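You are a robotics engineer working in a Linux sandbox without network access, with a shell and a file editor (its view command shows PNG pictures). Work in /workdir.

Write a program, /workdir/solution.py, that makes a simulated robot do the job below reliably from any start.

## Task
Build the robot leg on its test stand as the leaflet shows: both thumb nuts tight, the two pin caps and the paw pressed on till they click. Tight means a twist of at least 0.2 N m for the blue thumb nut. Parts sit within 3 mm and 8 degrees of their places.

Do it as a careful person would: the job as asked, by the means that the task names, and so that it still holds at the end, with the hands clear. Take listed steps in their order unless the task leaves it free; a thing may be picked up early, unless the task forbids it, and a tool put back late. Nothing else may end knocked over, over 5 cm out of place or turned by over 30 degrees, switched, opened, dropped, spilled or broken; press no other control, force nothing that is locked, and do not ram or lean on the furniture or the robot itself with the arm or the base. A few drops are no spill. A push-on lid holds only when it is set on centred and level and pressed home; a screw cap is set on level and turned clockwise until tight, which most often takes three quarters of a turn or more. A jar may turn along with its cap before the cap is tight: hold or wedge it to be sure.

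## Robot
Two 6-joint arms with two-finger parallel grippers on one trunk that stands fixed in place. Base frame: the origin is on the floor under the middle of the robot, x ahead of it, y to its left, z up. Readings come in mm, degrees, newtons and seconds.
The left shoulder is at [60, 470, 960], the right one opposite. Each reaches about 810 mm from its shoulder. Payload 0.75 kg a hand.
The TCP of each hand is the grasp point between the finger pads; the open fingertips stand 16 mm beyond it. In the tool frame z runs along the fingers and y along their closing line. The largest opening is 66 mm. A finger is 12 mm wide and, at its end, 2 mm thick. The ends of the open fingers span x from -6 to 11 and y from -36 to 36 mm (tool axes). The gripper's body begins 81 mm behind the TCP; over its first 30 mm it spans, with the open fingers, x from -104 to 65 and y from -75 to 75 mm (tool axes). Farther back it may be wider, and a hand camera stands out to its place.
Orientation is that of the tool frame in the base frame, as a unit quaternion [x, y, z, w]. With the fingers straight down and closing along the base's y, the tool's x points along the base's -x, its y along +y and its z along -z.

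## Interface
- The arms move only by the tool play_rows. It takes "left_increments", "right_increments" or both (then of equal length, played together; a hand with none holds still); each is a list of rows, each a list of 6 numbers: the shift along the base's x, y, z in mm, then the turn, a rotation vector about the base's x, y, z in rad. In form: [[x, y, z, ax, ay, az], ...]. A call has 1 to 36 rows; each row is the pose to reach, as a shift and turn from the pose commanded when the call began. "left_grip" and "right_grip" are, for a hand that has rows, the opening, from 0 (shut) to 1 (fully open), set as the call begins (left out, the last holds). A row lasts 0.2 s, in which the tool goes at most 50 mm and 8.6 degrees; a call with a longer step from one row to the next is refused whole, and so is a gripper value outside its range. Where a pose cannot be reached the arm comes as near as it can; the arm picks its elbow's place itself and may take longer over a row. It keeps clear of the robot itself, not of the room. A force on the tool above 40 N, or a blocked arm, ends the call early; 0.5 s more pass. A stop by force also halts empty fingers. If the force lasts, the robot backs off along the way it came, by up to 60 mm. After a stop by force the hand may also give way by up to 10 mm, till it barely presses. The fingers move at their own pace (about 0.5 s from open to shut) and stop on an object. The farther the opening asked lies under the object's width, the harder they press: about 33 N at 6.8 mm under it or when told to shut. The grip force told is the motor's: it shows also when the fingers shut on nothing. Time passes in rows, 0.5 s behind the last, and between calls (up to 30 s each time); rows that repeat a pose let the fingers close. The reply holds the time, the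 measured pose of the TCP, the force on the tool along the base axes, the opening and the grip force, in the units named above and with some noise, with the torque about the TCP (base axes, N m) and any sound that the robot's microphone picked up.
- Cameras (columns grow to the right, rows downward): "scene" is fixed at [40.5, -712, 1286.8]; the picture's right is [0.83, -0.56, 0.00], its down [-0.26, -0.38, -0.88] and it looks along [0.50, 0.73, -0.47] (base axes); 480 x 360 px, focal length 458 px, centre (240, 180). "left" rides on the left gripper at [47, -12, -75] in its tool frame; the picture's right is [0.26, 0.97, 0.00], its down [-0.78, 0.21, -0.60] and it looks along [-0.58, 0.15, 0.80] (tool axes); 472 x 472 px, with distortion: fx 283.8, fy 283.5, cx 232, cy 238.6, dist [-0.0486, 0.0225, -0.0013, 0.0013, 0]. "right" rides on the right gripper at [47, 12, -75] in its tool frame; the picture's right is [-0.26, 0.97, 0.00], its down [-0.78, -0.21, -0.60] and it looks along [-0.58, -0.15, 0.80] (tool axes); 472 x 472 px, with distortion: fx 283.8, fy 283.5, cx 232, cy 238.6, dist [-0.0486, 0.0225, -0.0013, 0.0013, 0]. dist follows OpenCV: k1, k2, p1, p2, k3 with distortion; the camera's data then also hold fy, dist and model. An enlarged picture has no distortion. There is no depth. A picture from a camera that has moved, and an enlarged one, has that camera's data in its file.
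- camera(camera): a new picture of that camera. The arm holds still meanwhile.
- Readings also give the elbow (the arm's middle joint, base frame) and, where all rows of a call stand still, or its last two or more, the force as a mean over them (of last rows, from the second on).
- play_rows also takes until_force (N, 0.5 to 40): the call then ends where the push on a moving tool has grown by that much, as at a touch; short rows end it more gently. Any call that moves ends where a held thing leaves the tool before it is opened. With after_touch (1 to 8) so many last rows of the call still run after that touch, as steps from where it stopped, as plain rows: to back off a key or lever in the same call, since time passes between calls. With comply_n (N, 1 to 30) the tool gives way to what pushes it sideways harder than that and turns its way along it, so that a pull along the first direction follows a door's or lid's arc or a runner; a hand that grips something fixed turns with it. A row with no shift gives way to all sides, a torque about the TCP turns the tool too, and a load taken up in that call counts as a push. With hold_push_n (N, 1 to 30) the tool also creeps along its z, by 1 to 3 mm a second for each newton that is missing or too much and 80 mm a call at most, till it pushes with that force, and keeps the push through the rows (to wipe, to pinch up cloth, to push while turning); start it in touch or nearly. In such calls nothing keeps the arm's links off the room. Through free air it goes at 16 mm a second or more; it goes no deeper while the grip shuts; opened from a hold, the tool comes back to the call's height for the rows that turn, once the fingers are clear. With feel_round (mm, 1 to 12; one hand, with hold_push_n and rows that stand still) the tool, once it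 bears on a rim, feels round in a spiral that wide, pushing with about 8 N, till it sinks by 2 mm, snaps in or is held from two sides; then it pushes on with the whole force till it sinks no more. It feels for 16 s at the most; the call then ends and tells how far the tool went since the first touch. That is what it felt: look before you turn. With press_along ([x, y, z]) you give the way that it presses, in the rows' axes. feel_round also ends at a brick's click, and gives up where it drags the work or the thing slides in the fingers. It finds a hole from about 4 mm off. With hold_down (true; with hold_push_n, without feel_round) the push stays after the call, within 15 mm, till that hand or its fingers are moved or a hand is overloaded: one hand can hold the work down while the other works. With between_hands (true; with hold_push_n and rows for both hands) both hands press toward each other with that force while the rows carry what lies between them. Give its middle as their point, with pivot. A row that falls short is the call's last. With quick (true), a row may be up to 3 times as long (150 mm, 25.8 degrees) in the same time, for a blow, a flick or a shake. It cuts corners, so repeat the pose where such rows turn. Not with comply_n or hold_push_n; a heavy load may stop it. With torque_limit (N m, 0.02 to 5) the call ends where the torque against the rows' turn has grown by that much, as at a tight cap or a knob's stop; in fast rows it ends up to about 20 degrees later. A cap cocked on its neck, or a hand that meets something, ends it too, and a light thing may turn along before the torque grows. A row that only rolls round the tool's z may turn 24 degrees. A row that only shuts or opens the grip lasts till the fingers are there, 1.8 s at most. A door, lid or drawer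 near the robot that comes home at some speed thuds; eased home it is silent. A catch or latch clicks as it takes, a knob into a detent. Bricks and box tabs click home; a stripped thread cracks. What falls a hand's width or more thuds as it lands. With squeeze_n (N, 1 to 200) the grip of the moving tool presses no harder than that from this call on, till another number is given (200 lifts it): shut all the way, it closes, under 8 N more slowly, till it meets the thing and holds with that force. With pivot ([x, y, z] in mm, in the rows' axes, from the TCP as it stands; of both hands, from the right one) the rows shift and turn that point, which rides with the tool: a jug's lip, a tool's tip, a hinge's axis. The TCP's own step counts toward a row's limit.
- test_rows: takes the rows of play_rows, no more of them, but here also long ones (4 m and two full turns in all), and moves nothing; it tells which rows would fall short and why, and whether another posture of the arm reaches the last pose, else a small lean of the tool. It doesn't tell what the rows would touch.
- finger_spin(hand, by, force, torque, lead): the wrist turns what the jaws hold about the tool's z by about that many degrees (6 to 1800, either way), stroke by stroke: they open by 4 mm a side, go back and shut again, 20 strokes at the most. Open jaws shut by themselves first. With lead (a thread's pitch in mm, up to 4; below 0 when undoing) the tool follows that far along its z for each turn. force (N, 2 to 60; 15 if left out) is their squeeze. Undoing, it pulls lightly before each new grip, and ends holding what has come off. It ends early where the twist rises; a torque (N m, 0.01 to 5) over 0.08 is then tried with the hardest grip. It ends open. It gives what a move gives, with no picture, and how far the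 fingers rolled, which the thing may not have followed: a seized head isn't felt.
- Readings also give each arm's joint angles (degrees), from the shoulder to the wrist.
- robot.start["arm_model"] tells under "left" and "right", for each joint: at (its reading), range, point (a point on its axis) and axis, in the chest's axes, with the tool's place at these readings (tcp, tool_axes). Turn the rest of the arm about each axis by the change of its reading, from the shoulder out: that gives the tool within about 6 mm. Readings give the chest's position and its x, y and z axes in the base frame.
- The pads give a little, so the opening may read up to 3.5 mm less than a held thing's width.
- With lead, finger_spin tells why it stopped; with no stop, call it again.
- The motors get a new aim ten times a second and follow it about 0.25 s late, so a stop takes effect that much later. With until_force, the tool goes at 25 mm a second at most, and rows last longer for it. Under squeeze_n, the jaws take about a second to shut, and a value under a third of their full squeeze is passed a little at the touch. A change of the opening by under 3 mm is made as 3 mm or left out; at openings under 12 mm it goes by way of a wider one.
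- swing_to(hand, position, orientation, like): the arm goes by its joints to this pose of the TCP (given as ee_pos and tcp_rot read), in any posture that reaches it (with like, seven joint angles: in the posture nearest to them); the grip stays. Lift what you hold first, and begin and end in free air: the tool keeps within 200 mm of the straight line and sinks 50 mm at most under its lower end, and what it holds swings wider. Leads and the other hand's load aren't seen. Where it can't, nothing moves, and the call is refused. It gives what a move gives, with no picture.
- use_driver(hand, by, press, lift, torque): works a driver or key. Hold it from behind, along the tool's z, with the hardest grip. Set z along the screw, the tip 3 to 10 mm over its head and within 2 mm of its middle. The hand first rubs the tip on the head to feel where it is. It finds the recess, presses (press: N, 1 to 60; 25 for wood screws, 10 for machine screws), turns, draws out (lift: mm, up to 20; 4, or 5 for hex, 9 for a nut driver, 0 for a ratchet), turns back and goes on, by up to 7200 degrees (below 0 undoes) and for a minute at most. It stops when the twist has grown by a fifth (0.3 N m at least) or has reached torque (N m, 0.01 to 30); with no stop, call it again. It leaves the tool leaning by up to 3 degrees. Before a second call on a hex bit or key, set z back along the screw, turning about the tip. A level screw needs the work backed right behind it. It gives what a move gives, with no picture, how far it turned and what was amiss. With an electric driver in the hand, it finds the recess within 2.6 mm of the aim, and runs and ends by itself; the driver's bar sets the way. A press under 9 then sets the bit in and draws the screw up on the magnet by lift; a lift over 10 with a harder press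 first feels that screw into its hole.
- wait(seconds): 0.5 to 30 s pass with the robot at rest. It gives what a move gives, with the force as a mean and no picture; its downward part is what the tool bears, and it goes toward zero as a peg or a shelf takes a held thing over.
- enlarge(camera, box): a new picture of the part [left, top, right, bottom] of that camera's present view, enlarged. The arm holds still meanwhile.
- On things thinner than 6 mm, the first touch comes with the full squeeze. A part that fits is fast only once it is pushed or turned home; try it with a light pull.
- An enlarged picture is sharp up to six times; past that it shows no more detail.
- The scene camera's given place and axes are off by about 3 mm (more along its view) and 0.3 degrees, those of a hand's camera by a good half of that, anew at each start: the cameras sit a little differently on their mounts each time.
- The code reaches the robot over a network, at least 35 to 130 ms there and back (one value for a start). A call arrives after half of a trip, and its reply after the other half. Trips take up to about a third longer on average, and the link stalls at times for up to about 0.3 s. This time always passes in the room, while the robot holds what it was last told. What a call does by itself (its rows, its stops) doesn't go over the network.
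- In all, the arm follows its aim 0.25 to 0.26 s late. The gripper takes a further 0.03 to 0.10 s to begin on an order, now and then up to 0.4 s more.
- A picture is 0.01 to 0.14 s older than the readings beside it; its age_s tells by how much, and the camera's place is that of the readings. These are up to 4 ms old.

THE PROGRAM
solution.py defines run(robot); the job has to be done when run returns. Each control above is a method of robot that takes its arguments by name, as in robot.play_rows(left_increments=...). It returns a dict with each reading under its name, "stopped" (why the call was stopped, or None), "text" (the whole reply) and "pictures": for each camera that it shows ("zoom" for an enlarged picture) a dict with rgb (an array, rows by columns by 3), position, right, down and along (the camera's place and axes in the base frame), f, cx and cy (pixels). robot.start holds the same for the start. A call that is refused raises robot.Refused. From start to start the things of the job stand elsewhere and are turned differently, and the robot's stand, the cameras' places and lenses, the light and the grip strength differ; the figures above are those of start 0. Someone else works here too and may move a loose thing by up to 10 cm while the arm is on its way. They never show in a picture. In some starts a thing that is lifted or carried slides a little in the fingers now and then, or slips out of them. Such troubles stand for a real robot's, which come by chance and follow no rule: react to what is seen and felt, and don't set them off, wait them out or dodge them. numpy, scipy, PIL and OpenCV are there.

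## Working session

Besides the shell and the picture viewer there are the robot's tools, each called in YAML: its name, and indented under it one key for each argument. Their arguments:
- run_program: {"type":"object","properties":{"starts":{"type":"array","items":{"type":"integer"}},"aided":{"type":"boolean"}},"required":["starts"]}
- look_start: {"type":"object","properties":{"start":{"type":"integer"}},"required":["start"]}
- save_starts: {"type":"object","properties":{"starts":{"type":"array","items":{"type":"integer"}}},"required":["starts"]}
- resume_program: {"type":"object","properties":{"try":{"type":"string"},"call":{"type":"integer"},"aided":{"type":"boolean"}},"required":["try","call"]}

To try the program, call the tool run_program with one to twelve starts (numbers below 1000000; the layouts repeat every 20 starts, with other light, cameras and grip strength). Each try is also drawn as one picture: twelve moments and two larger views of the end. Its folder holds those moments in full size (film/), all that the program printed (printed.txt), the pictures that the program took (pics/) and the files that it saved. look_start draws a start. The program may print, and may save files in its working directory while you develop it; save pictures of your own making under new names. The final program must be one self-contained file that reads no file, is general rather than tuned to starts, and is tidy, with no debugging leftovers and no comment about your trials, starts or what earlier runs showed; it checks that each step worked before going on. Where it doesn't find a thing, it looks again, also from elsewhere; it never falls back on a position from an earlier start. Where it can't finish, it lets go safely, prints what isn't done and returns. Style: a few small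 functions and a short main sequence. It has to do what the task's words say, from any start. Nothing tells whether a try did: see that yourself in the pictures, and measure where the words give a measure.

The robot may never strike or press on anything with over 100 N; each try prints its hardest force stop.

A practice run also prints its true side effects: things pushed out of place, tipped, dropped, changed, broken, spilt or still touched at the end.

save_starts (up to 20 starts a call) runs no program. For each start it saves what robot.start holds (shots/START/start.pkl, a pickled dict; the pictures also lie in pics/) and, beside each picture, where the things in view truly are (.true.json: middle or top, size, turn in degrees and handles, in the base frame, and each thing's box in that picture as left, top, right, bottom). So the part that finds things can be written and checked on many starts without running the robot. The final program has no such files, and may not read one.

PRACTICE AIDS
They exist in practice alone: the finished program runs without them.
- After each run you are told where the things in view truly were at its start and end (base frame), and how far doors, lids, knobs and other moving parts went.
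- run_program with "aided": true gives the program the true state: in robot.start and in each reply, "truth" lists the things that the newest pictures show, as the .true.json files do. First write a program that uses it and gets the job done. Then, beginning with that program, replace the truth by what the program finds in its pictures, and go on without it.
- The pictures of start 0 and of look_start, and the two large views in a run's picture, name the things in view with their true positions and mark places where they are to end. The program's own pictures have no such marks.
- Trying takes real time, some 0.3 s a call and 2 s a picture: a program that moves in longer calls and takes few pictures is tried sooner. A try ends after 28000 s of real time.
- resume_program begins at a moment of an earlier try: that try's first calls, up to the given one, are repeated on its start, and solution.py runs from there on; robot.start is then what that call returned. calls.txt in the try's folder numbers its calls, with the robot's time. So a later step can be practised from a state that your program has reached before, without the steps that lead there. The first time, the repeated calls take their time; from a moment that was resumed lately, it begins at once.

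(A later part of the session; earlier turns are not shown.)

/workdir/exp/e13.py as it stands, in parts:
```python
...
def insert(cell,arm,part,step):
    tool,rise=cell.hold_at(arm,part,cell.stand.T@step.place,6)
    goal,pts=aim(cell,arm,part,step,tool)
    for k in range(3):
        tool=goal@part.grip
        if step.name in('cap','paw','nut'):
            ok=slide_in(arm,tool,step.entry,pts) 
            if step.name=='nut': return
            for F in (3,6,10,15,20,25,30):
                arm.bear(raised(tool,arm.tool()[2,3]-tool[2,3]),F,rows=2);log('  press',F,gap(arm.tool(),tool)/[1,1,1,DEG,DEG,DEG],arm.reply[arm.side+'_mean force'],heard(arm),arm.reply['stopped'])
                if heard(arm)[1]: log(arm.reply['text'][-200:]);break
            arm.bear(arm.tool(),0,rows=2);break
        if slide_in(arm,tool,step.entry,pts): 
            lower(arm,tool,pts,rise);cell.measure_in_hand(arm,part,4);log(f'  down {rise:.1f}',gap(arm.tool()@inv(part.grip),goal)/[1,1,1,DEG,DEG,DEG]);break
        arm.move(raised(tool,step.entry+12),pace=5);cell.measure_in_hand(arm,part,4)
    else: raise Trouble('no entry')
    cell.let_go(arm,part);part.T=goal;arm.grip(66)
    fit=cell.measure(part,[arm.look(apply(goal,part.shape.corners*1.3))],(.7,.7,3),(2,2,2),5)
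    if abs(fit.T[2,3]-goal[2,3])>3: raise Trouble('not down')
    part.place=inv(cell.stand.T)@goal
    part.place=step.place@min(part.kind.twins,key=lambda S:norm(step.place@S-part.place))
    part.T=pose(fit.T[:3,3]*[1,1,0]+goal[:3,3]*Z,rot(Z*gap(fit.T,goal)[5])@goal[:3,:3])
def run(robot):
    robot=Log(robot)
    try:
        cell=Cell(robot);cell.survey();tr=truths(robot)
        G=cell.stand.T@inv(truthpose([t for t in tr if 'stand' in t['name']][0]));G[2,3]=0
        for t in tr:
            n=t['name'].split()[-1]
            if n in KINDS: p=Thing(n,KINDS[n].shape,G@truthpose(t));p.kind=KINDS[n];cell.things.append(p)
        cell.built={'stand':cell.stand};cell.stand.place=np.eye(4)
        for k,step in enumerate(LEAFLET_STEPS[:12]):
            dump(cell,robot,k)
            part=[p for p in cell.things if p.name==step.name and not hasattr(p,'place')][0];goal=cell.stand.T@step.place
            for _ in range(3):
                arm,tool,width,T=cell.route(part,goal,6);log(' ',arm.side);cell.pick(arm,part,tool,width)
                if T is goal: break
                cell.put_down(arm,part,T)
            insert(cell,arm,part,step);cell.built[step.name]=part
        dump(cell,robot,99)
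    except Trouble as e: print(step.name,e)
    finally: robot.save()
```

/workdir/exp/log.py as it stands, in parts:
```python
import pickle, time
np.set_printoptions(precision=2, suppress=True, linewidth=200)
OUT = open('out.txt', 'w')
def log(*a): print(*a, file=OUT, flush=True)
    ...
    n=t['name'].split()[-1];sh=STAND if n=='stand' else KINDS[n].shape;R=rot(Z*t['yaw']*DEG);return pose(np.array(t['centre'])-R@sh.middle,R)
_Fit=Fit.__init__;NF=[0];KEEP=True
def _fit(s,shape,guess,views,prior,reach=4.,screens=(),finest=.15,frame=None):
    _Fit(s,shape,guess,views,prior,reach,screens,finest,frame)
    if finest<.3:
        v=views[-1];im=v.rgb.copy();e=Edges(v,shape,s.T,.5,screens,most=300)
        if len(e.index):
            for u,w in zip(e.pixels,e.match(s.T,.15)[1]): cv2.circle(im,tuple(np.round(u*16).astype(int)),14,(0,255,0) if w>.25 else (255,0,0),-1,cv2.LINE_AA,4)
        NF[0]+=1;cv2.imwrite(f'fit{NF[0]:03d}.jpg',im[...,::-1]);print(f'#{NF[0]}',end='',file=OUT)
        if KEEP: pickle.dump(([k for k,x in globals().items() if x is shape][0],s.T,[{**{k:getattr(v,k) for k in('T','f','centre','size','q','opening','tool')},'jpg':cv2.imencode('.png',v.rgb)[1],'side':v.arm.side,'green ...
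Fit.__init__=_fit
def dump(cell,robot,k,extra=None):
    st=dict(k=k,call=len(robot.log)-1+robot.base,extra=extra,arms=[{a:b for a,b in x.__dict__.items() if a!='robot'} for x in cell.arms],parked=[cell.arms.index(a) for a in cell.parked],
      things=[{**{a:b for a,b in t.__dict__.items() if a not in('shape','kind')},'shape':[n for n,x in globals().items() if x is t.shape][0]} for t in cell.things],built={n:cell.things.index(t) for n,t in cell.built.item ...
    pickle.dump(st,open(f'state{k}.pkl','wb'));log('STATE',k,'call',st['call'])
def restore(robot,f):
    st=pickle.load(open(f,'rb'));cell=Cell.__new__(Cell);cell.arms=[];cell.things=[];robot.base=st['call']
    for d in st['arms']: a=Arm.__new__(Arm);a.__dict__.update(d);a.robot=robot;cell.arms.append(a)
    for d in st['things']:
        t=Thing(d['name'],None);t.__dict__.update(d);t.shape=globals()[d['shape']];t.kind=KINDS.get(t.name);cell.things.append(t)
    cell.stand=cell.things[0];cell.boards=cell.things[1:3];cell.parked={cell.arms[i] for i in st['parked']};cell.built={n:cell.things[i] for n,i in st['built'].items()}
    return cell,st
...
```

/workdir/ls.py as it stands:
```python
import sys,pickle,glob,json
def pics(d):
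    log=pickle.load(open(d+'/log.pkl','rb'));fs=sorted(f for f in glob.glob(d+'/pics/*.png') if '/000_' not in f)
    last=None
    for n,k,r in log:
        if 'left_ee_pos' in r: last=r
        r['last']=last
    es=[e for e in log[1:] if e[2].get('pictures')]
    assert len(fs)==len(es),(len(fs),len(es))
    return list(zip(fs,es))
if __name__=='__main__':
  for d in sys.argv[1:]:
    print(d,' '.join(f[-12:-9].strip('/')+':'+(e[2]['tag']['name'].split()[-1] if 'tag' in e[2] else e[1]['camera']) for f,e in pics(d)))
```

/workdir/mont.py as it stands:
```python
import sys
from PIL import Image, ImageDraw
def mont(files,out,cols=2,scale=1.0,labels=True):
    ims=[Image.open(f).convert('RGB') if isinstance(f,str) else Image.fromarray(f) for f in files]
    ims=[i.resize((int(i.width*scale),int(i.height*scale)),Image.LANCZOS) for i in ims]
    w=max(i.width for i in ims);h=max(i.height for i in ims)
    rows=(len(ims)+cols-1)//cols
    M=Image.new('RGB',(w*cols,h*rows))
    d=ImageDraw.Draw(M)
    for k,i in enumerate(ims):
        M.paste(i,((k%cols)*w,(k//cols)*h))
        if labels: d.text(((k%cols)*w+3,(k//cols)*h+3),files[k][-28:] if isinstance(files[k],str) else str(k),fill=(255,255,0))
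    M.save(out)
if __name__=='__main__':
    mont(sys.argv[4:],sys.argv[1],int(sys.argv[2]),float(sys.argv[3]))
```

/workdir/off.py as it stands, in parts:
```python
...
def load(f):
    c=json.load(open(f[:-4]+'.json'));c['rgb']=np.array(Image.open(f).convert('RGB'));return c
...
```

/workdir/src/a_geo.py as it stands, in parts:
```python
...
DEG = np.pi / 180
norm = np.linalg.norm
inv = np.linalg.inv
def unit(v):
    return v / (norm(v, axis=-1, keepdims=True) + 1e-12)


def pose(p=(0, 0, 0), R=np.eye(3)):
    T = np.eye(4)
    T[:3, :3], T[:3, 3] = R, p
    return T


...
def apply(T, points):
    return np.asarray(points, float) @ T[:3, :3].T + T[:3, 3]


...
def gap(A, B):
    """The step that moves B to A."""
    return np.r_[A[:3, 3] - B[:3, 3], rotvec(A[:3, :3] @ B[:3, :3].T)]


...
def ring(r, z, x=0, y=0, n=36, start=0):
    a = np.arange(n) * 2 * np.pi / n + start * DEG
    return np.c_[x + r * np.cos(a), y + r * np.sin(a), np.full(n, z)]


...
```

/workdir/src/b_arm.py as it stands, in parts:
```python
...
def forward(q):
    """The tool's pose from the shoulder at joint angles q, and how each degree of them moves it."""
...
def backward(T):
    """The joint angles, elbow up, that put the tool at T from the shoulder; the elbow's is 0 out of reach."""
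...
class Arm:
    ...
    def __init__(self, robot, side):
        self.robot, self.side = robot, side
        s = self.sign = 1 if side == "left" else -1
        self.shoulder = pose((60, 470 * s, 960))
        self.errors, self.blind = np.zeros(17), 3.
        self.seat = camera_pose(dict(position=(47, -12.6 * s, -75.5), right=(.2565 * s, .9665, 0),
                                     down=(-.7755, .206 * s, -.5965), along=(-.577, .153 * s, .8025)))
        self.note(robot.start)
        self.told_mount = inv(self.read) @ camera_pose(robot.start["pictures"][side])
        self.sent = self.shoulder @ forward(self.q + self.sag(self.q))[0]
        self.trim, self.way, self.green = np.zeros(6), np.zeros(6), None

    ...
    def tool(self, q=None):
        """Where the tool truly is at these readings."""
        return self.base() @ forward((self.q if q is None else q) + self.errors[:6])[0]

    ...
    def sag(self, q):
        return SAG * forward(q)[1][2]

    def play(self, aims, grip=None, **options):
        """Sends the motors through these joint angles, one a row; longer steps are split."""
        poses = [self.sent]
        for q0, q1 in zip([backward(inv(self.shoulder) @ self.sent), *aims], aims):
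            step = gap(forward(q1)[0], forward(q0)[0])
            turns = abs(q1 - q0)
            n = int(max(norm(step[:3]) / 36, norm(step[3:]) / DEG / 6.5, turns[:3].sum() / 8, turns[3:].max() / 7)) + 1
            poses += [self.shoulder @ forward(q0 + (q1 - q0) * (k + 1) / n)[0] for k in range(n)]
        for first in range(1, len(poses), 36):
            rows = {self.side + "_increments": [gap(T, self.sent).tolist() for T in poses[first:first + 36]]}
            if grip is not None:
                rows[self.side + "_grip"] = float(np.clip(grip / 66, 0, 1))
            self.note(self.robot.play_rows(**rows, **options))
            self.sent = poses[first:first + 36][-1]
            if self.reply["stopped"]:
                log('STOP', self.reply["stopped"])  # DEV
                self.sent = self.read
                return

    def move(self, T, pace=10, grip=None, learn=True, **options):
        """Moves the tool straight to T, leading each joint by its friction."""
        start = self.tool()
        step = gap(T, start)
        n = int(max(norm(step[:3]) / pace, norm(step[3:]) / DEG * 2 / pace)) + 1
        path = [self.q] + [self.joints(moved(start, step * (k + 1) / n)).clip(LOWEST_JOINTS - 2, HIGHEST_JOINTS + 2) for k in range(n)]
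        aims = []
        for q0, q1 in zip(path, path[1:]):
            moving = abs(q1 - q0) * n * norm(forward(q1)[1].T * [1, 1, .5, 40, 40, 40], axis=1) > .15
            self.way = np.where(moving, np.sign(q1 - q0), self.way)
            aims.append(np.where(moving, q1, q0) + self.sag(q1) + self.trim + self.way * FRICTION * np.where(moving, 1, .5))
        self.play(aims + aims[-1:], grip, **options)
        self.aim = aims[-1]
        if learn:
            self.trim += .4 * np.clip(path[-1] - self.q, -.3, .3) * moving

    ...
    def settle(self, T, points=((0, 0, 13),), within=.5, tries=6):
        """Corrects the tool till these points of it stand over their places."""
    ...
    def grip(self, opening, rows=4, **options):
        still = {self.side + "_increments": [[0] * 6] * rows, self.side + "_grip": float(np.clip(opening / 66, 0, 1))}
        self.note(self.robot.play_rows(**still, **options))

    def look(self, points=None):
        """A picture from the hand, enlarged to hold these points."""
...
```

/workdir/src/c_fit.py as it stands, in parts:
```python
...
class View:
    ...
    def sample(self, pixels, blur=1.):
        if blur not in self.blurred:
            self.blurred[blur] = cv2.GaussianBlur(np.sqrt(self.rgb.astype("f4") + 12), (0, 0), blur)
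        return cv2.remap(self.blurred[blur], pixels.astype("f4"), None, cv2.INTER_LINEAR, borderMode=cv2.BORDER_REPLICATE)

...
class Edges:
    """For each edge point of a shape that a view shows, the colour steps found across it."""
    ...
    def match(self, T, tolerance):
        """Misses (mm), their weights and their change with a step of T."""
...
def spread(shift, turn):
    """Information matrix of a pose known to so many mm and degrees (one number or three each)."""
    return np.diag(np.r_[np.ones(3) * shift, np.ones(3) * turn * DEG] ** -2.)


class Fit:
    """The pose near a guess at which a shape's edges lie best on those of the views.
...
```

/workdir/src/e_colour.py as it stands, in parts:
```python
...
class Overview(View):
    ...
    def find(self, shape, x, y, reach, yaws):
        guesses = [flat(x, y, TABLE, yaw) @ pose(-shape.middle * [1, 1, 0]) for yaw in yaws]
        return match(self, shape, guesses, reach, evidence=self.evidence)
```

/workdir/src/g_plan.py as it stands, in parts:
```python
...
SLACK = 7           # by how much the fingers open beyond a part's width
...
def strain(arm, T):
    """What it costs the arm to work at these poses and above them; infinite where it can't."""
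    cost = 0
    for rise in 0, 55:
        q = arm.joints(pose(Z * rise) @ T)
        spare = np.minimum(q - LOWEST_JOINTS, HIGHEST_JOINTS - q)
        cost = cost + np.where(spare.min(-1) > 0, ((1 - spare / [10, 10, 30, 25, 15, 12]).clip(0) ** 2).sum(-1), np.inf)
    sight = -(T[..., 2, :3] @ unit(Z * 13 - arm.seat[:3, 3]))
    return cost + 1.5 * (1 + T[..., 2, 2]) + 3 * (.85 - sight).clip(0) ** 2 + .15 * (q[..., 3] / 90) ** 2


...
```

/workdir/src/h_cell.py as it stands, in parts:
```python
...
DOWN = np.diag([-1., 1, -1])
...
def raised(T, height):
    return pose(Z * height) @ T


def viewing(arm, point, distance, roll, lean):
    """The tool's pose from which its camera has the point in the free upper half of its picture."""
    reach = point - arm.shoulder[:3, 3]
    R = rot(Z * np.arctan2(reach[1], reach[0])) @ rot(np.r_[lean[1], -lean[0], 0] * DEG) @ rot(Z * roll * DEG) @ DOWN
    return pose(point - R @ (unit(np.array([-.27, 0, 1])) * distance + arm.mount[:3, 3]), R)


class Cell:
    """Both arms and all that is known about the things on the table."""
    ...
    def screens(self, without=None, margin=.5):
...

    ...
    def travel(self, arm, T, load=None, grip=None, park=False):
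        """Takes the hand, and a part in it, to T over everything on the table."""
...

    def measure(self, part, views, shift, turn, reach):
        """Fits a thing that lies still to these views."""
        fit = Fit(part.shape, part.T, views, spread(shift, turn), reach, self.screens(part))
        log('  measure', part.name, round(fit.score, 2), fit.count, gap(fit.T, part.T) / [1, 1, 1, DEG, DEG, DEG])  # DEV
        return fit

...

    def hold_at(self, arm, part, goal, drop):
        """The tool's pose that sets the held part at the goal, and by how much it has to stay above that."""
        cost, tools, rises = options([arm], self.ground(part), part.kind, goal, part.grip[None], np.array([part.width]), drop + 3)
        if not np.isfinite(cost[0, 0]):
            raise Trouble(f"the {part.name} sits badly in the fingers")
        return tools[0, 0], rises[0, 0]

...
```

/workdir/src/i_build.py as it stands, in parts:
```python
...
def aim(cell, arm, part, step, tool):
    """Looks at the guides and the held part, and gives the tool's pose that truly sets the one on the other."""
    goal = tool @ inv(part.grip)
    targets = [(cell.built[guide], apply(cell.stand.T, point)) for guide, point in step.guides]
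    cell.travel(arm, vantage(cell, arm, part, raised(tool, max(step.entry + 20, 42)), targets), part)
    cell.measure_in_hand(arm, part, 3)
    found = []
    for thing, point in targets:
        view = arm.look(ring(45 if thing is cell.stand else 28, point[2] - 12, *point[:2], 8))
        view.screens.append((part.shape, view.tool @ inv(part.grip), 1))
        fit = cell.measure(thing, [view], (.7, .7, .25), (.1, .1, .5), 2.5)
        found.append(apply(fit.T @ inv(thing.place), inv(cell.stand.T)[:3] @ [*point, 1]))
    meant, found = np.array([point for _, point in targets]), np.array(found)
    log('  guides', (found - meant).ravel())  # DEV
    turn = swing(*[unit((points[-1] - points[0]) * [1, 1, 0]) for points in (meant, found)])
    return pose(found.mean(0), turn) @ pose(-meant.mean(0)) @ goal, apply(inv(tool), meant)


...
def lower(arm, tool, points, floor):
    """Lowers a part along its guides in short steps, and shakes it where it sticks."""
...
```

```bash
cd /workdir && for s in 35 38; do ./sh 019_start$s 3 4 130 | grep -v "route\|grip\|shut"; done;  ./sh 019_start21 3 6 130 | grep -v "route\|grip\|shut"
```

```text
STATE 3 call 165
 right
#23 measure bearing 0.65 350 [1.12 -0.61 0.97 -0.14 -0.04 0.01]
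#24 in hand bearing 0.62 302 [0.23 0.44 0.44 0.06 0.33 0.23] 20.6
#25 in hand bearing 0.66 303 [-0.06 -0.1 0.01 0.08 0.1 0.22] 20.6
#26 measure frame 0.49 174 [-0.09 0.15 0.04 -0.03 0.01 0.]
 guides [-0.15 0.25 0.18]
 settled [-0.4 -1.43 27.2] [-0.41 0.28 -0.1] [-6.2, -8.5, 1.6]
 r0.5 [0.14 -0.65 23.34] [-0.32 0.03 0.14] [-3.7, -6.0, 2.9]
 r1 [0.88 -1.52 20.77] [-0.35 0.01 -0.12] [-3.6, -6.0, 2.6]
 lower [2.11 -0.14 19.62] [-0.09 -0.46 0.16] [-5.3, -6.6, 6.7]
 shake [0.42 -1.02 16.27]
 lower [2.07 -1.22 16.16] [0.04 -0.45 0.07] [-3.0, -4.2, 7.9]
 shake [2.26 -1.24 16.2]
 lower [3.02 -1.02 15.79] [0.1 -0.51 -0.43] [-4.8, -7.1, 9.0]
 shake [1.83 -1.17 14.49]
#27 in hand bearing 0.22 299 [-0.67 -0.19 1.5 0.03 0.2 0.1] 20.6
 down 0.0 [2.98 -2.38 12.9 0.03 -0.07 -0.12]
#28 measure bearing 0.66 270 [1.22 -0.81 -3.76 2.96 2.17 0.02]
STATE 3 call 199
 right
#25 measure bearing 0.59 354 [-2.63 -0.58 1.05 -0.09 -0.06 -0.19]
#26 in hand bearing 0.53 307 [-0.23 1.4 -0.3 0.12 0.2 0.22] 20.8
 down [0.55 1.77 1.14 0.48 -0.23 -0.11]
 left
#27 measure bearing 0.63 375 [1.38 1.63 0.7 0.15 0.26 -0.04]
#28 in hand bearing 0.66 301 [-0.78 -0.38 0.16 -0.03 -0.2 -0.03] 20.2
#29 in hand bearing 0.68 302 [0.04 -0.02 -0.09 0.06 0.03 0.13] 20.2
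#30 measure frame 0.54 166 [-0.05 -0.01 0.03 -0.02 -0. 0.25]
 guides [0.01 0.58 0.04]
 settled [0.08 1.08 29.55] [0.03 0.19 0.01] [-7.5, 4.7, 0.7]
 r0.5 [-0.08 1.06 19.17] [0.17 0.25 0.13] [-1.7, 2.0, 1.8]
 lower [0.44 -0.31 10.96] [0.21 0.2 -0.3] [0.5, -0.4, 2.6]
 lower [0.48 -0.01 1.97] [0.18 0.23 -0.09] [-0.2, -0.2, 2.5]
 lower [0.23 -1.44 0.81] [0.16 -0.04 -0.21] [3.2, -1.9, 0.9]
 shake [0.37 -1.62 -4.08]
#31 in hand bearing 0.52 296 [-0.7 -0.09 -0.89 -0.12 -2.12 -0.19] 19.7
 down 0.0 [-0.05 0.29 -3.49 1.68 1.06 0.15]
#32 measure bearing 0.74 266 [0.85 -0.51 -3.16 1.88 2.17 0.05]
STATE 3 call 152
 right
#21 measure bearing 0.68 350 [1.8 -0.63 0.91 -0.05 -0.04 0.03]
#22 in hand bearing 0.62 306 [-0.18 0.67 0.19 0.03 0.49 0.07] 20.8
#23 in hand bearing 0.71 305 [-0.01 -0.01 -0.05 0.12 0.05 0.29] 20.8
#24 measure frame 0.5 126 [0.23 0.47 0.02 0.04 -0.02 -0.18]
 guides [0.1 -0.42 0.07]
 settled [-0.1 0.62 30.34] [0.38 -0.09 0.32] [-0.3, -0.4, 2.2]
 r0.5 [0.99 1.21 25.82] [0.25 -0.29 0.23] [-3.9, -5.4, 1.2]
 r1 [-0.48 -1.64 20.55] [-0.27 0.46 0.01] [-3.3, -4.7, 1.3]
 lower [0.34 0.99 14.17] [-0.21 0.07 0.07] [0.3, -0.4, 2.0]
 lower [0.69 0.87 8.9] [-0.01 -0.27 0.12] [-0.4, 1.2, 1.8]
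 lower [0.85 0.72 3.91] [0.15 -0.09 -0.23] [-0.1, 0.6, 2.8]
 lower [0.56 0.32 0.2] [0.1 0. -0.22] [-2.1, -1.5, 2.0]
#25 in hand bearing 0.61 305 [0.02 0.03 -0.1 -0.09 -0.27 -0.21] 20.8
 down 0.0 [0.08 -1.33 0.29 -0.24 -0.04 -0.11]
#26 measure bearing 0.73 300 [0.24 -0.77 0.58 1.78 0.33 0.07]
STATE 4 call 183
 left
#27 measure shin 0.52 493 [-1.26 1.09 -0.02 -0. -0.05 0.05]
#28 in hand shin 0.43 261 [0.36 -1.66 0.48 -0.18 0. -0.41] 30.4
#29 in hand shin 0.48 261 [0.25 -0.12 -0.27 0.11 0.13 0.01] 30.4
#30 measure bearing 0.66 258 [-0.61 0.55 -0.01 0. 0. 0.]
#31 measure stand 0.24 9 [-0.37 -0.02 -0.02 0.01 0.02 0.14]
 guides [-0.27 -0.64 0.06 -0.22 0.5 -0.12]
 settled [0.72 -0.89 10.79 0.89 -0.69 10.83] [-0.09 0.04 0.21] [9.5, -8.5, -1.4]
 r0.5 [1.15 0.29 4.17 1.28 0.45 4.39] [0.02 -0.25 0.16] [2.5, -2.1, 1.0]
 lower [0.66 -0.73 3.4 0.66 -0.72 3.91] [-0.06 -0.47 0.01] [-9.2, 8.3, 1.3]
 shake [-0.78 0.64 1.35 -0.73 0.7 0.87]
 lower [-0.59 -0.6 -0.23 -0.5 -0.49 -0.16] [-0.2 0.1 0.11] [1.2, -1.0, 1.6]
#32 in hand shin 0.51 261 [0.03 0. -0.15 -0.01 0.11 -0.01] 30.4
 down 0.0 [0.57 -0.21 -0.08 -0.12 0.17 0.13]
#33 measure shin 0.51 272 [0.44 -0.32 1.1 0.51 0.02 0.04]
STATE 5 call 214
 left
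#34 measure bearing 0.71 346 [0.62 -1.25 0.82 -0.18 0.09 -0.13]
#35 in hand bearing 0.0 0 [-0. 0. 0. 0. -0. -0.] 0.0
#36 in hand bearing 0.0 0 [-0. 0. 0. -0. 0. -0.] 0.0
#37 measure shin 0.53 339 [0.9 -0.65 0.19 0.02 0.03 -0.11]
 guides [0.8 -1.38 0.16]
 settled [2.79 -4.01 43.52] [-1.58 -1.33 0.11] [2.2, -1.5, 1.1]
 r0.5 [3.25 -3.65 37.08] [-1.71 -1.4 0.03] [0.8, -1.0, 2.0]
 r1 [2.82 -3.13 50.24] [-0.9 -0.48 0.14] [2.3, -2.6, -0.5]
 r1.4 [-2.05 3.33 51.07] [1.07 0.43 0.11] [-0.7, 2.0, -3.0]
 r1.8 [0.07 -0.08 55.31] [-0.28 0.15 0.1] [3.2, -4.6, -0.6]
 r2.3 [1.7 -1.92 64.38] [-0.3 -0.27 0.06] [2.8, -3.4, -1.9]
 r0 [-1.5 1.28 66.05] [0.41 0.49 0.15] [-0.3, -1.0, -2.5]
#38 in hand bearing 0.0 0 [-0. 0. -0. 0. 0. 0.] 0.0
 settled [1.28 -3.03 35.97] [-1.23 -1.04 -0.58] [1.8, -1.8, 2.4]
 r0.5 [1.67 -1.96 28.04] [-0.91 -1.03 -0.16] [-5.2, 6.6, 0.1]
 r1 [0.74 0.48 34.73] [-0.03 -0.1 0.02] [-6.0, 3.8, -1.5]
 r1.4 [0.58 1.69 37.45] [0.46 -0.04 0.09] [-1.6, 2.4, -1.0]
 r1.8 [-0.54 1.15 35.96] [0.28 0.22 0.] [3.1, -3.3, -0.8]
 r2.3 [-1.02 1.27 35.86] [0.31 0.21 -0.11] [2.5, -3.0, -0.9]
 r0 [2.67 -1.34 40.48] [-0.15 -0.68 -0.18] [2.8, -2.7, -0.5]
#39 in hand bearing 0.0 0 [-0. 0. 0. -0. -0. -0.] 0.0
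 settled [0.63 -1.18 29.01] [-0.76 -0.44 0.12] [-5.7, 6.3, 1.2]
 r0.5 [0.04 -1.81 21.55] [-1.04 -0.63 -0.02] [0.3, -1.2, 3.1]
 r1 [1.05 -1.07 27.28] [-0.32 -0.4 -0.11] [-4.7, 3.4, -1.1]
 r1.4 [-0.28 -0.84 29.23] [-0.25 0.2 0.04] [-5.1, 4.2, -1.6]
 r1.8 [-1.59 2.25 26.87] [0.52 0.31 -0.12] [-1.2, 0.9, -1.2]
 r2.3 [0.58 -0.85 30.08] [-0.11 -0.08 -0.15] [-3.0, 4.0, 0.6]
 r0 [-1.75 1.23 27.02] [0.27 0.35 -0.08] [1.2, -1.5, 0.0]
#40 in hand bearing 0.0 0 [-0. 0. -0. 0. 0. -0.] 0.0
```

```bash
cd /workdir && python mont.py v/a.png 4 0.8 runs/019_start35/fit0{09,11,15,16}.jpg runs/019_start30/fit0{09,10}.jpg $(ls runs/019_start35/fit*.jpg | tail -1) $(ls runs/019_start21/fit*.jpg | tail -2 | head -1)
```

```text
(no output)
```

View /workdir/v/a.png

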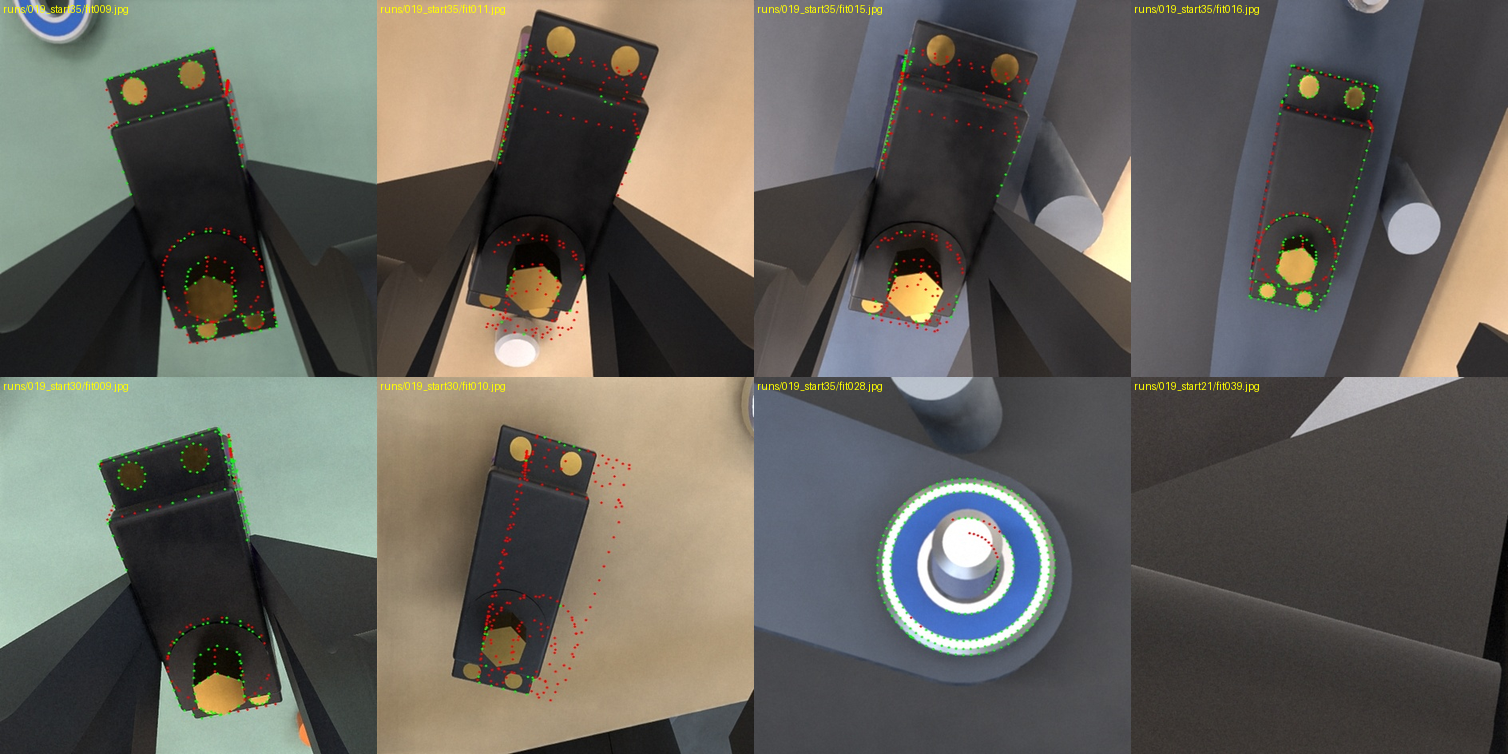

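```bash
cd /workdir && ./sh 019_start21 5 6 130 | head -8; python - <<'EOF'
import pickle,numpy as np
L=pickle.load(open('/workdir/runs/019_start21/log.pkl','rb'))
for i in list(range(215,238)):
    n,k,r=L[i]
    if n=='play_rows':
        s='left' if 'left_increments' in k else 'right'
        t=r['text'];j=t.find('time_s');print(i,s[0],len(k[s+'_increments']),np.round(r[s+'_ee_pos']),np.round(r[s+'_joint angles']),t[:j][:160].replace('\n',' ') if i in(217,218,219,220,226,227,228,231,233) else '')
EOF
```

```text
STATE 5 call 214
route bearing [2.5] [2.12 2.61]
 left
#34 measure bearing 0.71 346 [0.62 -1.25 0.82 -0.18 0.09 -0.13]
 at grip [3.07 -11.67 49.52 -4.43 -1.09 -0.11] tilt 30 [-2. 0. 15.]
 shut 0.0 22 26.0 [3.12 -10.95 48.5]
#35 in hand bearing 0.0 0 [-0. 0. 0. 0. -0. -0.] 0.0
#36 in hand bearing 0.0 0 [-0. 0. 0. -0. 0. -0.] 0.0
215 l 36 [328. -45. 816.] [  68.   43.    0.   76.  -26.   43. -107.] 
216 l 4 [306. -49. 813.] [  71.   42.    0.   80.  -28.   40. -116.] 
217 l 2 [303. -51. 804.] [  71.   42.    0.   80.  -30.   38. -115.] 
219 l 4 [306. -57. 802.] [  71.   43.    0.   80.  -31.   37. -113.] 
220 l 9 [308. -58. 803.] [  71.   43.    0.   80.  -31.   36. -113.] 
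221 l 13 [308. -58. 804.] [  71.   42.    0.   81.  -32.   35. -112.] 
222 l 7 [307. -60. 805.] [  71.   43.    0.   80.  -32.   35. -112.] 
223 l 7 [309. -61. 806.] [  71.   43.    0.   80.  -32.   35. -111.] 
224 l 4 [309. -61. 805.] [  71.   43.    0.   80.  -32.   35. -111.] 
225 l 7 [310. -68. 879.] [  71.   36.    0.   78.  -27.   40. -117.] 
227 l 10 [476.  52. 940.] [  50.   30.    0.   76.  -19.   46. -132.] 
228 l 3 [477.  53. 939.] [  49.   30.    0.   76.  -18.   45. -132.] 
231 l 7 [527.  52. 930.] [  45.   38.    0.   65.  -15.   47. -139.] 
232 l 11 [529.  54. 912.] [  45.   38.    0.   67.  -16.   44. -137.] 
233 l 5 [528.  53. 909.] [  45.   39.    0.   67.  -16.   44. -137.] 
234 l 4 [528.  52. 907.] [  45.   39.    0.   67.  -16.   44. -137.] 
235 l 4 [527.  53. 904.] [  45.   39.    0.   67.  -16.   44. -137.] 
236 l 18 [528.  54. 898.] [  45.   39.    0.   68.  -17.   42. -137.] 
237 l 12 [528.  53. 911.] [  45.   39.    0.   65.  -15.   46. -139.] 
```

```bash
cd /workdir && python - <<'EOF'
import pickle,numpy as np
L=pickle.load(open('/workdir/runs/019_start21/log.pkl','rb'))
for i in (217,220,233):
    t=L[i][2]['text'];print(i,[l[:420] for l in t.split('\n') if not l.startswith(('left_','right_','time_s','chest','truth','{','['))][:3])
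print(L[217][2]['right_ee_pos'],L[217][2]['right_joint angles'],L[217][2]['right_elbow'],L[217][2]['left_elbow'])
import glob
for d in sorted(glob.glob('/workdir/runs/019*')):
    L=pickle.load(open(d+'/log.pkl','rb'));print(d[-2:],[i for i,x in enumerate(L) if 'short' in x[2].get('text','') or 'near as' in x[2].get('text','')])
EOF
```

```text
217 ["left joints allow a turn about the tool's z of: [60.0, -290.0]"]
220 ["left hand out of reach, approached as far as the arm can: row 6 (row 6: the arm would meet the robot's body; short by 6.0 mm and 0.0 degrees)", "left joints allow a turn about the tool's z of: [60.0, -10.0]"]
233 ["left joints allow a turn about the tool's z of: [30.0, -310.0]"]
[278.1, -440.5, 1118.6] [8.4, -25.5, 0.0, 103.6, -0.8, 101.4, 6.9] [-14.0, -480.8, 1256.0] [140.1, 237.0, 1141.9]
21 [219, 220, 221]
30 []
35 []
38 []
```

```bash
cd /workdir && cat > exp/e15.py <<'EOF'
import re
def run(robot):
    cell=Cell(robot);cell.things=[];A=cell.arms[0];cell.travel(A,pose((400,300,1000),DOWN))
    q0=backward(inv(A.shoulder)@A.sent)
    for q1 in (-55,-60,-65,-70,-75,-80,-90,-100):
      out=[]
      for q3 in (40,80,120):
        path=[*np.linspace(q0,[q1,10,q3,0,np.clip(170-q3,15,120),0],12)[1:],*[np.array([q1,q2,q3,0,np.clip(180-q3-q2,15,120),0]) for q2 in np.linspace(20,66,24)]]
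        r=robot.test_rows(left_increments=[gap(A.shoulder@forward(q)[0],A.sent).tolist() for q in path])
        m=re.search(r'rows? (\d+)',r['text']);out.append((q3,path[int(m[1])-1][1] if m else None,'body' in r['text']))
        if q1==-75 and q3==80: print(r['text'][:500])
      print(q1,[(a,b and float(b),c) for a,b,c in out])
EOF
./mk e15
```

```text
(no output)
```

run_program:
  starts: [21]
  aided: true

```text
start 21: the program ran to its end; ended at 10 s after 27 calls; force stops 0; side effects: none; picture: runs/020_start21/film.png
truly, at the start (base frame, mm): leg test stand middle [477.0, 41.0, 782.0], turned -1.0 degrees; dark thigh frame middle [348.0, 420.0, 776.0], turned -94.0 degrees; purple knee servo middle [385.0, -98.0, 773.0], turned -143.0 degrees; orange crank middle [475.0, -144.0, 761.0], turned -58.0 degrees; small knee bearing middle [491.0, -213.0, 754.0], turned 115.0 degrees; small knee bearing middle [304.0, -62.0, 743.0], turned 165.0 degrees; pale shin middle [537.0, 403.0, 765.0], turned -54.0 degrees; orange link rod middle [406.0, 415.0, 762.0], turned -94.0 degrees; aluminium spacer middle [318.0, -249.0, 761.0], turned -108.0 degrees; aluminium spacer middle [470.0, -96.0, 761.0], turned 89.0 degrees; white thigh cover middle [462.0, 411.0, 762.0], turned -94.0 degrees; white pin cap middle [357.0, -172.0, 756.0], turned 108.0 degrees; white pin cap middle [319.0, -285.0, 756.0], turned -19.0 degrees; blue thumb nut middle [610.0, -64.0, 747.0], turned -162.0 degrees; blue thumb nut middle [562.0, -189.0, 758.0], turned -102.0 degrees; black rubber paw middle [495.0, -290.0, 760.0], turned 139.0 degrees
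truly, at the end (base frame, mm): leg test stand middle [477.0, 41.0, 782.0], turned -1.0 degrees; dark thigh frame middle [348.0, 420.0, 776.0], turned -94.0 degrees; purple knee servo middle [385.0, -98.0, 773.0], turned -143.0 degrees; orange crank middle [475.0, -144.0, 761.0], turned -58.0 degrees; small knee bearing middle [491.0, -213.0, 754.0], turned 115.0 degrees; small knee bearing middle [304.0, -62.0, 743.0], turned 165.0 degrees; pale shin middle [537.0, 403.0, 765.0], turned -54.0 degrees; orange link rod middle [406.0, 415.0, 762.0], turned -94.0 degrees; aluminium spacer middle [318.0, -249.0, 761.0], turned -108.0 degrees; aluminium spacer middle [470.0, -96.0, 761.0], turned 89.0 degrees; white thigh cover middle [462.0, 411.0, 762.0], turned -94.0 degrees; white pin cap middle [357.0, -172.0, 756.0], turned 108.0 degrees; white pin cap middle [319.0, -285.0, 756.0], turned -19.0 degrees; blue thumb nut middle [562.0, -189.0, 758.0], turned -102.0 degrees; black rubber paw middle [495.0, -290.0, 760.0], turned 139.0 degrees; leg frame board middle [450.0, 412.0, 753.0], turned -94.0 degrees
-55 [(40, None, False), (80, None, False), (120, 62.0, True)]
-60 [(40, None, False), (80, None, False), (120, 20.0, True)]
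-65 [(40, None, False), (80, None, False), (120, 10.0, True)]
-70 [(40, None, False), (80, 40.0, True), (120, 10.0, True)]
left hand would fall short: row 20, 21, 22, 23, 24, 25, 26, 27, 28, 29, 30, 31, 32, 33, 34, 35 (row 20: the arm would meet the robot's body; short by 18.0 mm and 0.0 degrees; no clear posture reaches the last pose from here; it does with the tool turned by [-26.0, 15.0, 0.0] degrees about the base axes)
-75 [(40, 56.0, True), (80, 36.0, True), (120, 10.0, True)]
-80 [(40, 56.0, True), (80, 36.0, True), (120, 10.0, True)]
-90 [(40, 56.0, True), (80, 36.0, True), (120, 10.0, True)]
-100 [(40, 56.0, True), (80, 36.0, True), (120, 10.0, True)]
```

```bash
cd /workdir && cat > t_noise.py <<'EOF'
from off import *
rows=[]
for d in sorted(glob.glob('runs/018*')+glob.glob('runs/019*')):
    L=pickle.load(open(d+'/log.pkl','rb'));prev={}
    for n,k,r in L:
        if n!='play_rows': continue
        s='left' if 'left_increments' in k else 'right';T=pose(r[s+'_ee_pos'],Rotation.from_quat(r[s+'_tcp_rot']).as_matrix());inc=np.array(k[s+'_increments'])
        if s in prev: rows.append([norm(inc[-1,:3]),len(inc),k.get(s+'_grip',1),*(gap(T,prev[s])-inc[-1])/[1,1,1,DEG,DEG,DEG],*inc[-1,:3]])
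        prev[s]=T
R=np.array(rows)
for a,b in((0,0),(1e-9,2),(2,4),(4,7),(7,10),(10,20),(20,50)):
    m=(R[:,0]>=a)&(R[:,0]<=b)&(R[:,2]>0);print(a,b,m.sum(),1.48*np.median(abs(R[m,3:9]),0))
EOF
python t_noise.py
```

```text
0 0 232 [0.15 0.15 0.15 0.01 0.01 0.  ]
1e-09 2 16 [0.81 1.48 2.13 0.34 0.32 0.24]
2 4 101 [0.78 0.75 0.95 0.18 0.26 0.22]
4 7 190 [1.33 1.12 1.02 0.23 0.24 0.28]
7 10 125 [2.32 2.32 2.67 0.31 0.41 0.46]
10 20 158 [3.04 1.83 3.93 0.89 0.68 0.49]
20 50 246 [2.62 2.34 5.95 1.13 1.04 0.51]
```

```bash
cd /workdir && python - <<'EOF'
s=open('src/b_arm.py').read()
s=s.replace('''                self.sent = self.read
                return
''','''                self.sent = self.read
                return
            if "out of reach" in self.reply["text"]:
                log('SHORT', self.reply["text"][:200])  # DEV
                self.sent = self.resting()
                return
''')
s=s.replace("self.sent = self.shoulder @ forward(self.q + self.sag(self.q))[0]","self.sent = self.resting()")
s=s.replace('''    def play(self''','''    def resting(self):
        """The commanded pose at which the arm would come to rest as it stands."""
        return self.shoulder @ forward(self.q + self.sag(self.q))[0]

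    def play(self''')
s=s.replace("        self.aim = aims[-1]\n","")
open('src/b_arm.py','w').write(s)
s=open('src/g_plan.py').read()
s=s.replace('''    sight = -(T''','''    wrist = T[..., :3, 3] - 200 * T[..., :3, 2]
    from_trunk = np.hypot(wrist[..., 0] - 170, (abs(wrist[..., 1]) - 200).clip(0))
    cost = cost + np.where((from_trunk > 75) & (wrist[..., 0] > 100), (1 - (from_trunk - 75) / 30).clip(0) ** 2, np.inf)
    sight = -(T''')
open('src/g_plan.py','w').write(s)
s=open('src/c_fit.py').read()
s+='''

def sweep(view, shape, T, reach, screens=()):
    """Poses shifted across the view by up to the reach (mm) at which the shape's edges meet most contrast."""
    edges = Edges(view, shape, T, .5, screens, most=200)
    if not len(edges.index):
        return []
    scale, side = np.median(edges.scale), np.arange(-reach, reach + 1)
    shifts = np.stack(np.meshgrid(side, side), -1).reshape(-1, 2)
    pixels, blur = edges.pixels + shifts[:, None] * scale, max(round(scale / 2), 1)
    contrast = norm(view.sample(pixels + blur * edges.normals, blur) - view.sample(pixels - blur * edges.normals, blur), axis=2)
    worth = np.float32(contrast / (contrast + .7)).mean(1).reshape(len(side), -1)
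    peaks = np.where(worth == cv2.dilate(worth, np.ones((3, 3))), worth, 0).ravel()
    return [pose(view.T[:3, :2] @ shift) @ T for shift in shifts[np.argsort(-peaks)[:3]]]


def locate(view, shape, guess, prior, reach, screens=(), frame=None):
    """The best fit within the reach (mm) of a guess."""
    guesses = [guess, *sweep(view, shape, guess, reach, screens)]
    return max((Fit(shape, T, [view], prior, 2.5, screens, frame=frame) for T in guesses), key=lambda fit: fit.score)
'''
open('src/c_fit.py','w').write(s)
s=open('exp/log.py').read()
a=s.index('_Fit=Fit');b=s.index('def dump')
s=s[:a]+'''NF=[0];KEEP=True
def nameof(shape): return [k for k,x in globals().items() if x is shape][0]
def pack(v,screens=()): return {**{k:getattr(v,k) for k in('T','f','centre','size','q','opening','tool')},'jpg':cv2.imencode('.png',v.rgb)[1],'side':v.arm.side,'green':v.arm.green,'screens':[(nameof(a),b,c) for a,b,c in [*v.screens,*screens]]}
def shown(shape,T,views,screens=(),guess=None):
    v=views[-1];im=v.rgb.copy();e=Edges(v,shape,T,.5,screens,most=300)
    if len(e.index):
        for u,w in zip(e.pixels,e.match(T,.15)[1]): cv2.circle(im,tuple(np.round(u*16).astype(int)),14,(0,255,0) if w>.25 else (255,0,0),-1,cv2.LINE_AA,4)
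    NF[0]+=1;cv2.imwrite(f'fit{NF[0]:03d}.jpg',im[...,::-1])
    if KEEP: pickle.dump((nameof(shape),T,[pack(v,screens) for v in views],guess),open(f'fit{NF[0]:03d}.pkl','wb'))
    return f'#{NF[0]}'
def g6(A,B): return gap(A,B)/[1,1,1,DEG,DEG,DEG]
'''+s[b:]
s=s.replace("precision=2","precision=1")
open('exp/log.py','w').write(s)

s=open('src/h_cell.py').read()
a=s.index('    def measure(');b=s.index('    def hold_at')
s=s[:a]+'''    def measure(self, arm, part, shift, turn, reach, around=None, held=None):
        """Looks at a thing that lies still, or at the piece of it around some points, and fits it anew."""
        view = arm.look(padded(apply(part.T, part.shape.corners) if around is None else around, reach))
        if held:
            view.screens.append((held.shape, view.tool @ inv(held.grip), 1))
        fit = locate(view, part.shape, part.T, spread(shift, turn), reach, self.screens(part))
        log(shown(part.shape, fit.T, [view], self.screens(part), part.T), 'measure', part.name, round(fit.score, 2), fit.count, g6(fit.T, part.T))  # DEV
        return fit

    def measure_in_hand(self, arm, part, reach=6):
        """Sees how the part sits in the fingers, where it can slide and tip but not turn sideways."""
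        view = arm.look(padded(apply(arm.tool() @ inv(part.grip), part.shape.corners), reach))
        fit = locate(view, part.shape, view.tool @ inv(part.grip), spread((2, 1, 2), (.7, 1.5, 1.5)), reach, frame=view.tool @ pose(Z * 12))
        log(shown(part.shape, fit.T, [view], (), view.tool @ inv(part.grip)), 'in hand', part.name, round(fit.score, 2), fit.count, g6(inv(view.tool) @ fit.T, inv(part.grip)), arm.opening)  # DEV
        part.grip = inv(fit.T) @ view.tool
        return fit.score

    def pick(self, arm, part, tool, width):
        self.travel(arm, raised(tool, 45), grip=66)
        fit = self.measure(arm, part, (3, 3, 2), (.7, .7, 3), 12)
        tool, part.T = fit.T @ inv(part.T) @ tool, fit.T
        arm.move(raised(tool, 22), grip=width + SLACK + 2)
        arm.move(raised(tool, 8), pace=5)
        arm.move(raised(tool, 1), pace=4)
        arm.settle(tool, within=1, tries=2)
        log('  at grip', g6(arm.tool(), tool), 'tilt', round(np.arccos(-tool[2, 2]) / DEG), (inv(tool) @ part.T @ [*part.shape.middle, 1])[:3])  # DEV
        arm.grip(0)
        part.grip, part.width = inv(part.T) @ arm.tool(), width
        log('  shut', arm.opening, width, arm.reply[arm.side + '_grip_force'], gap(arm.tool(), tool)[:3])  # DEV
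        arm.move(raised(arm.tool(), 40))
        part.T = None
        self.measure_in_hand(arm, part)

'''+s[b:]
s=s.replace('''def viewing(''','''def padded(points, margin):
    return points + unit(points - points.mean(0)) * margin


def viewing(''')
open('src/h_cell.py','w').write(s)
s=open('src/i_build.py').read()
s=s.replace('''        view = arm.look(ring(45 if thing is cell.stand else 28, point[2] - 12, *point[:2], 8))
        view.screens.append((part.shape, view.tool @ inv(part.grip), 1))
        fit = cell.measure(thing, [view], (.7, .7, .25), (.1, .1, .5), 2.5)
''','''        around = ring(42 if thing is cell.stand else 25, point[2] - 12, *point[:2], 8)
        fit = cell.measure(arm, thing, (1, 1, .5), (.1, .1, .5), 2, around, part)
''').replace("cell.measure_in_hand(arm, part, 3)","cell.measure_in_hand(arm, part)")
open('src/i_build.py','w').write(s)
s=open('exp/e13.py').read()
s=s.replace("fit=cell.measure(part,[arm.look(apply(goal,part.shape.corners*1.3))],(.7,.7,3),(2,2,2),5)","fit=cell.measure(arm,part,(.7,.7,3),(2,2,2),4)")
s=s.replace("lower(arm,tool,pts,rise)","lower(arm,tool,pts,max(rise,2))")
open('exp/e13.py','w').write(s)
a=s.index('        cell=Cell(robot)');b=s.index('        for k,step')
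s=s[:a]+"        cell,st=restore(robot,'/workdir/runs/019_start21/state5.pkl')\n"+s[b:].replace("            dump(cell,robot,k)\n","            if k<st['k']: continue\n            dump(cell,robot,k)\n")
open('exp/e16.py','w').write(s)
EOF
./mk e16
```

```text
(no output)
```

resume_program:
  try: "019_start21"
  call: 214
  aided: true

```text
start 21: the program ran to its end; ended at 496 s after 54 calls; force stops 0; side effects: none; picture: runs/021_start21/film.png
truly, at the start (base frame, mm): leg test stand middle [477.0, 41.0, 782.0], turned -1.0 degrees; dark thigh frame middle [348.0, 420.0, 776.0], turned -94.0 degrees; purple knee servo middle [385.0, -98.0, 773.0], turned -143.0 degrees; orange crank middle [475.0, -144.0, 761.0], turned -58.0 degrees; small knee bearing middle [491.0, -213.0, 754.0], turned 115.0 degrees; small knee bearing middle [304.0, -62.0, 743.0], turned 165.0 degrees; pale shin middle [537.0, 403.0, 765.0], turned -54.0 degrees; orange link rod middle [406.0, 415.0, 762.0], turned -94.0 degrees; aluminium spacer middle [318.0, -249.0, 761.0], turned -108.0 degrees; aluminium spacer middle [470.0, -96.0, 761.0], turned 89.0 degrees; white thigh cover middle [462.0, 411.0, 762.0], turned -94.0 degrees; white pin cap middle [357.0, -172.0, 756.0], turned 108.0 degrees; white pin cap middle [319.0, -285.0, 756.0], turned -19.0 degrees; blue thumb nut middle [610.0, -64.0, 747.0], turned -162.0 degrees; blue thumb nut middle [562.0, -189.0, 758.0], turned -102.0 degrees; black rubber paw middle [495.0, -290.0, 760.0], turned 139.0 degrees
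truly, at the end (base frame, mm): leg test stand middle [477.0, 41.0, 782.0], turned -1.0 degrees; dark thigh frame middle [439.0, 59.0, 795.0], turned -1.0 degrees; purple knee servo middle [397.0, 60.0, 781.0], turned -1.0 degrees; orange crank middle [403.0, 71.0, 805.0], turned -3.0 degrees; small knee bearing middle [523.0, 57.0, 800.0], turned -151.0 degrees; pale shin middle [557.0, 35.0, 802.0], turned -1.0 degrees; orange link rod middle [454.0, 84.0, 806.0], turned -1.0 degrees; aluminium spacer middle [318.0, -249.0, 761.0], turned -108.0 degrees; aluminium spacer middle [470.0, -96.0, 761.0], turned 89.0 degrees; white thigh cover middle [462.0, 411.0, 762.0], turned -94.0 degrees; white pin cap middle [357.0, -172.0, 756.0], turned 108.0 degrees; white pin cap middle [319.0, -285.0, 756.0], turned -19.0 degrees; black rubber paw middle [495.0, -290.0, 760.0], turned 139.0 degrees; leg leaflet middle [735.0, 100.0, 873.0], turned -90.0 degrees; leg fittings board middle [455.0, -195.0, 753.0], turned -90.0 degrees; leg frame board middle [450.0, 412.0, 753.0], turned -94.0 degrees
rod not down
```

```bash
cd /workdir && ./sh 021 5 99 150 | grep -v "route\|at grip\|shut" | head -120
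```

```text
STATE 5 call 214
 left
#1 measure bearing 0.58 375 [0.5 -0.9 1.1 0. 0.1 -0.1]
#2 in hand bearing 0.61 332 [-0.4 -0.2 0.2 0. -0.3 -0.1] 20.1
#3 in hand bearing 0.62 332 [0. -0. -0.1 0. 0.1 -0.] 20.1
#4 measure shin 0.46 304 [0.6 -0.6 0.4 0. -0. 0.]
 guides [0.5 -1.3 0.3]
 settled [-0.6 0.1 18.5] [0.2 0.2 0.2] [-6.5, 6.1, 0.0]
 r0.5 [0.3 -0.6 12.5] [0. 0.1 0.3] [-0.5, -0.8, 2.5]
 r1 [-1.5 2.5 4.3] [0.6 0.5 0.1] [-2.0, 2.4, -0.2]
 lower [0.8 -0.1 1.2] [0.2 -0. 0.2] [8.2, -7.4, 0.3]
#5 in hand bearing 0.56 332 [-0. 0. 0. -0. 0.3 0.1] 20.1
 down 2.8 [-0.7 2.5 1.1 0.3 0.3 0.1]
#6 measure bearing 0.2 222 [-0.4 1. -0.2 -0.5 -0. 0.1]
STATE 6 call 240
 left
#7 measure rod 0.74 240 [-1.1 -0.8 1. -0.1 0.3 -0.]
#8 in hand rod 0.59 131 [0.1 -0.5 1.6 -0.3 0.2 -0.1] 12.7
#9 in hand rod 0.52 132 [-0.1 0.1 0.2 -0.3 0. 0.] 12.7
#10 measure crank 0.48 55 [0.4 1.6 -0.6 0. 0. -0.]
#11 measure shin 0.5 211 [-0.2 1.7 0.4 0. 0. -0.4]
 guides [-0.3 0.3 -0.1 -0.4 0.9 0.4]
 settled [0.3 -0.7 16.6 0.3 -0.7 17.2] [-0.2 -0.3 0.] [-4.0, 4.1, 0.4]
 r0.5 [-0.1 0.8 7.5 -0.1 1.4 7.9] [-0.2 -0.2 0.3] [1.3, -1.9, 1.1]
 lower [2.3 -1.3 0.2 2.3 -1.8 1.4] [-0.5 -0.6 -0.2] [-1.4, 1.7, 1.9]
#12 in hand rod 0.57 130 [1. -0.3 -0.9 -0.3 0.7 -0.1] 12.7
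 down 0.0 [3.3 -0.1 1.2 -0.8 -1.3 -0.1]
#13 measure rod 0.73 219 [3.3 -0.3 3.6 -1.4 0.8 -0.2]
```

```bash
cd /workdir && python mont.py v/a.png 3 1 runs/021_start21/fit0{06,07,08,10,12,13}.jpg
```

```text
(no output)
```

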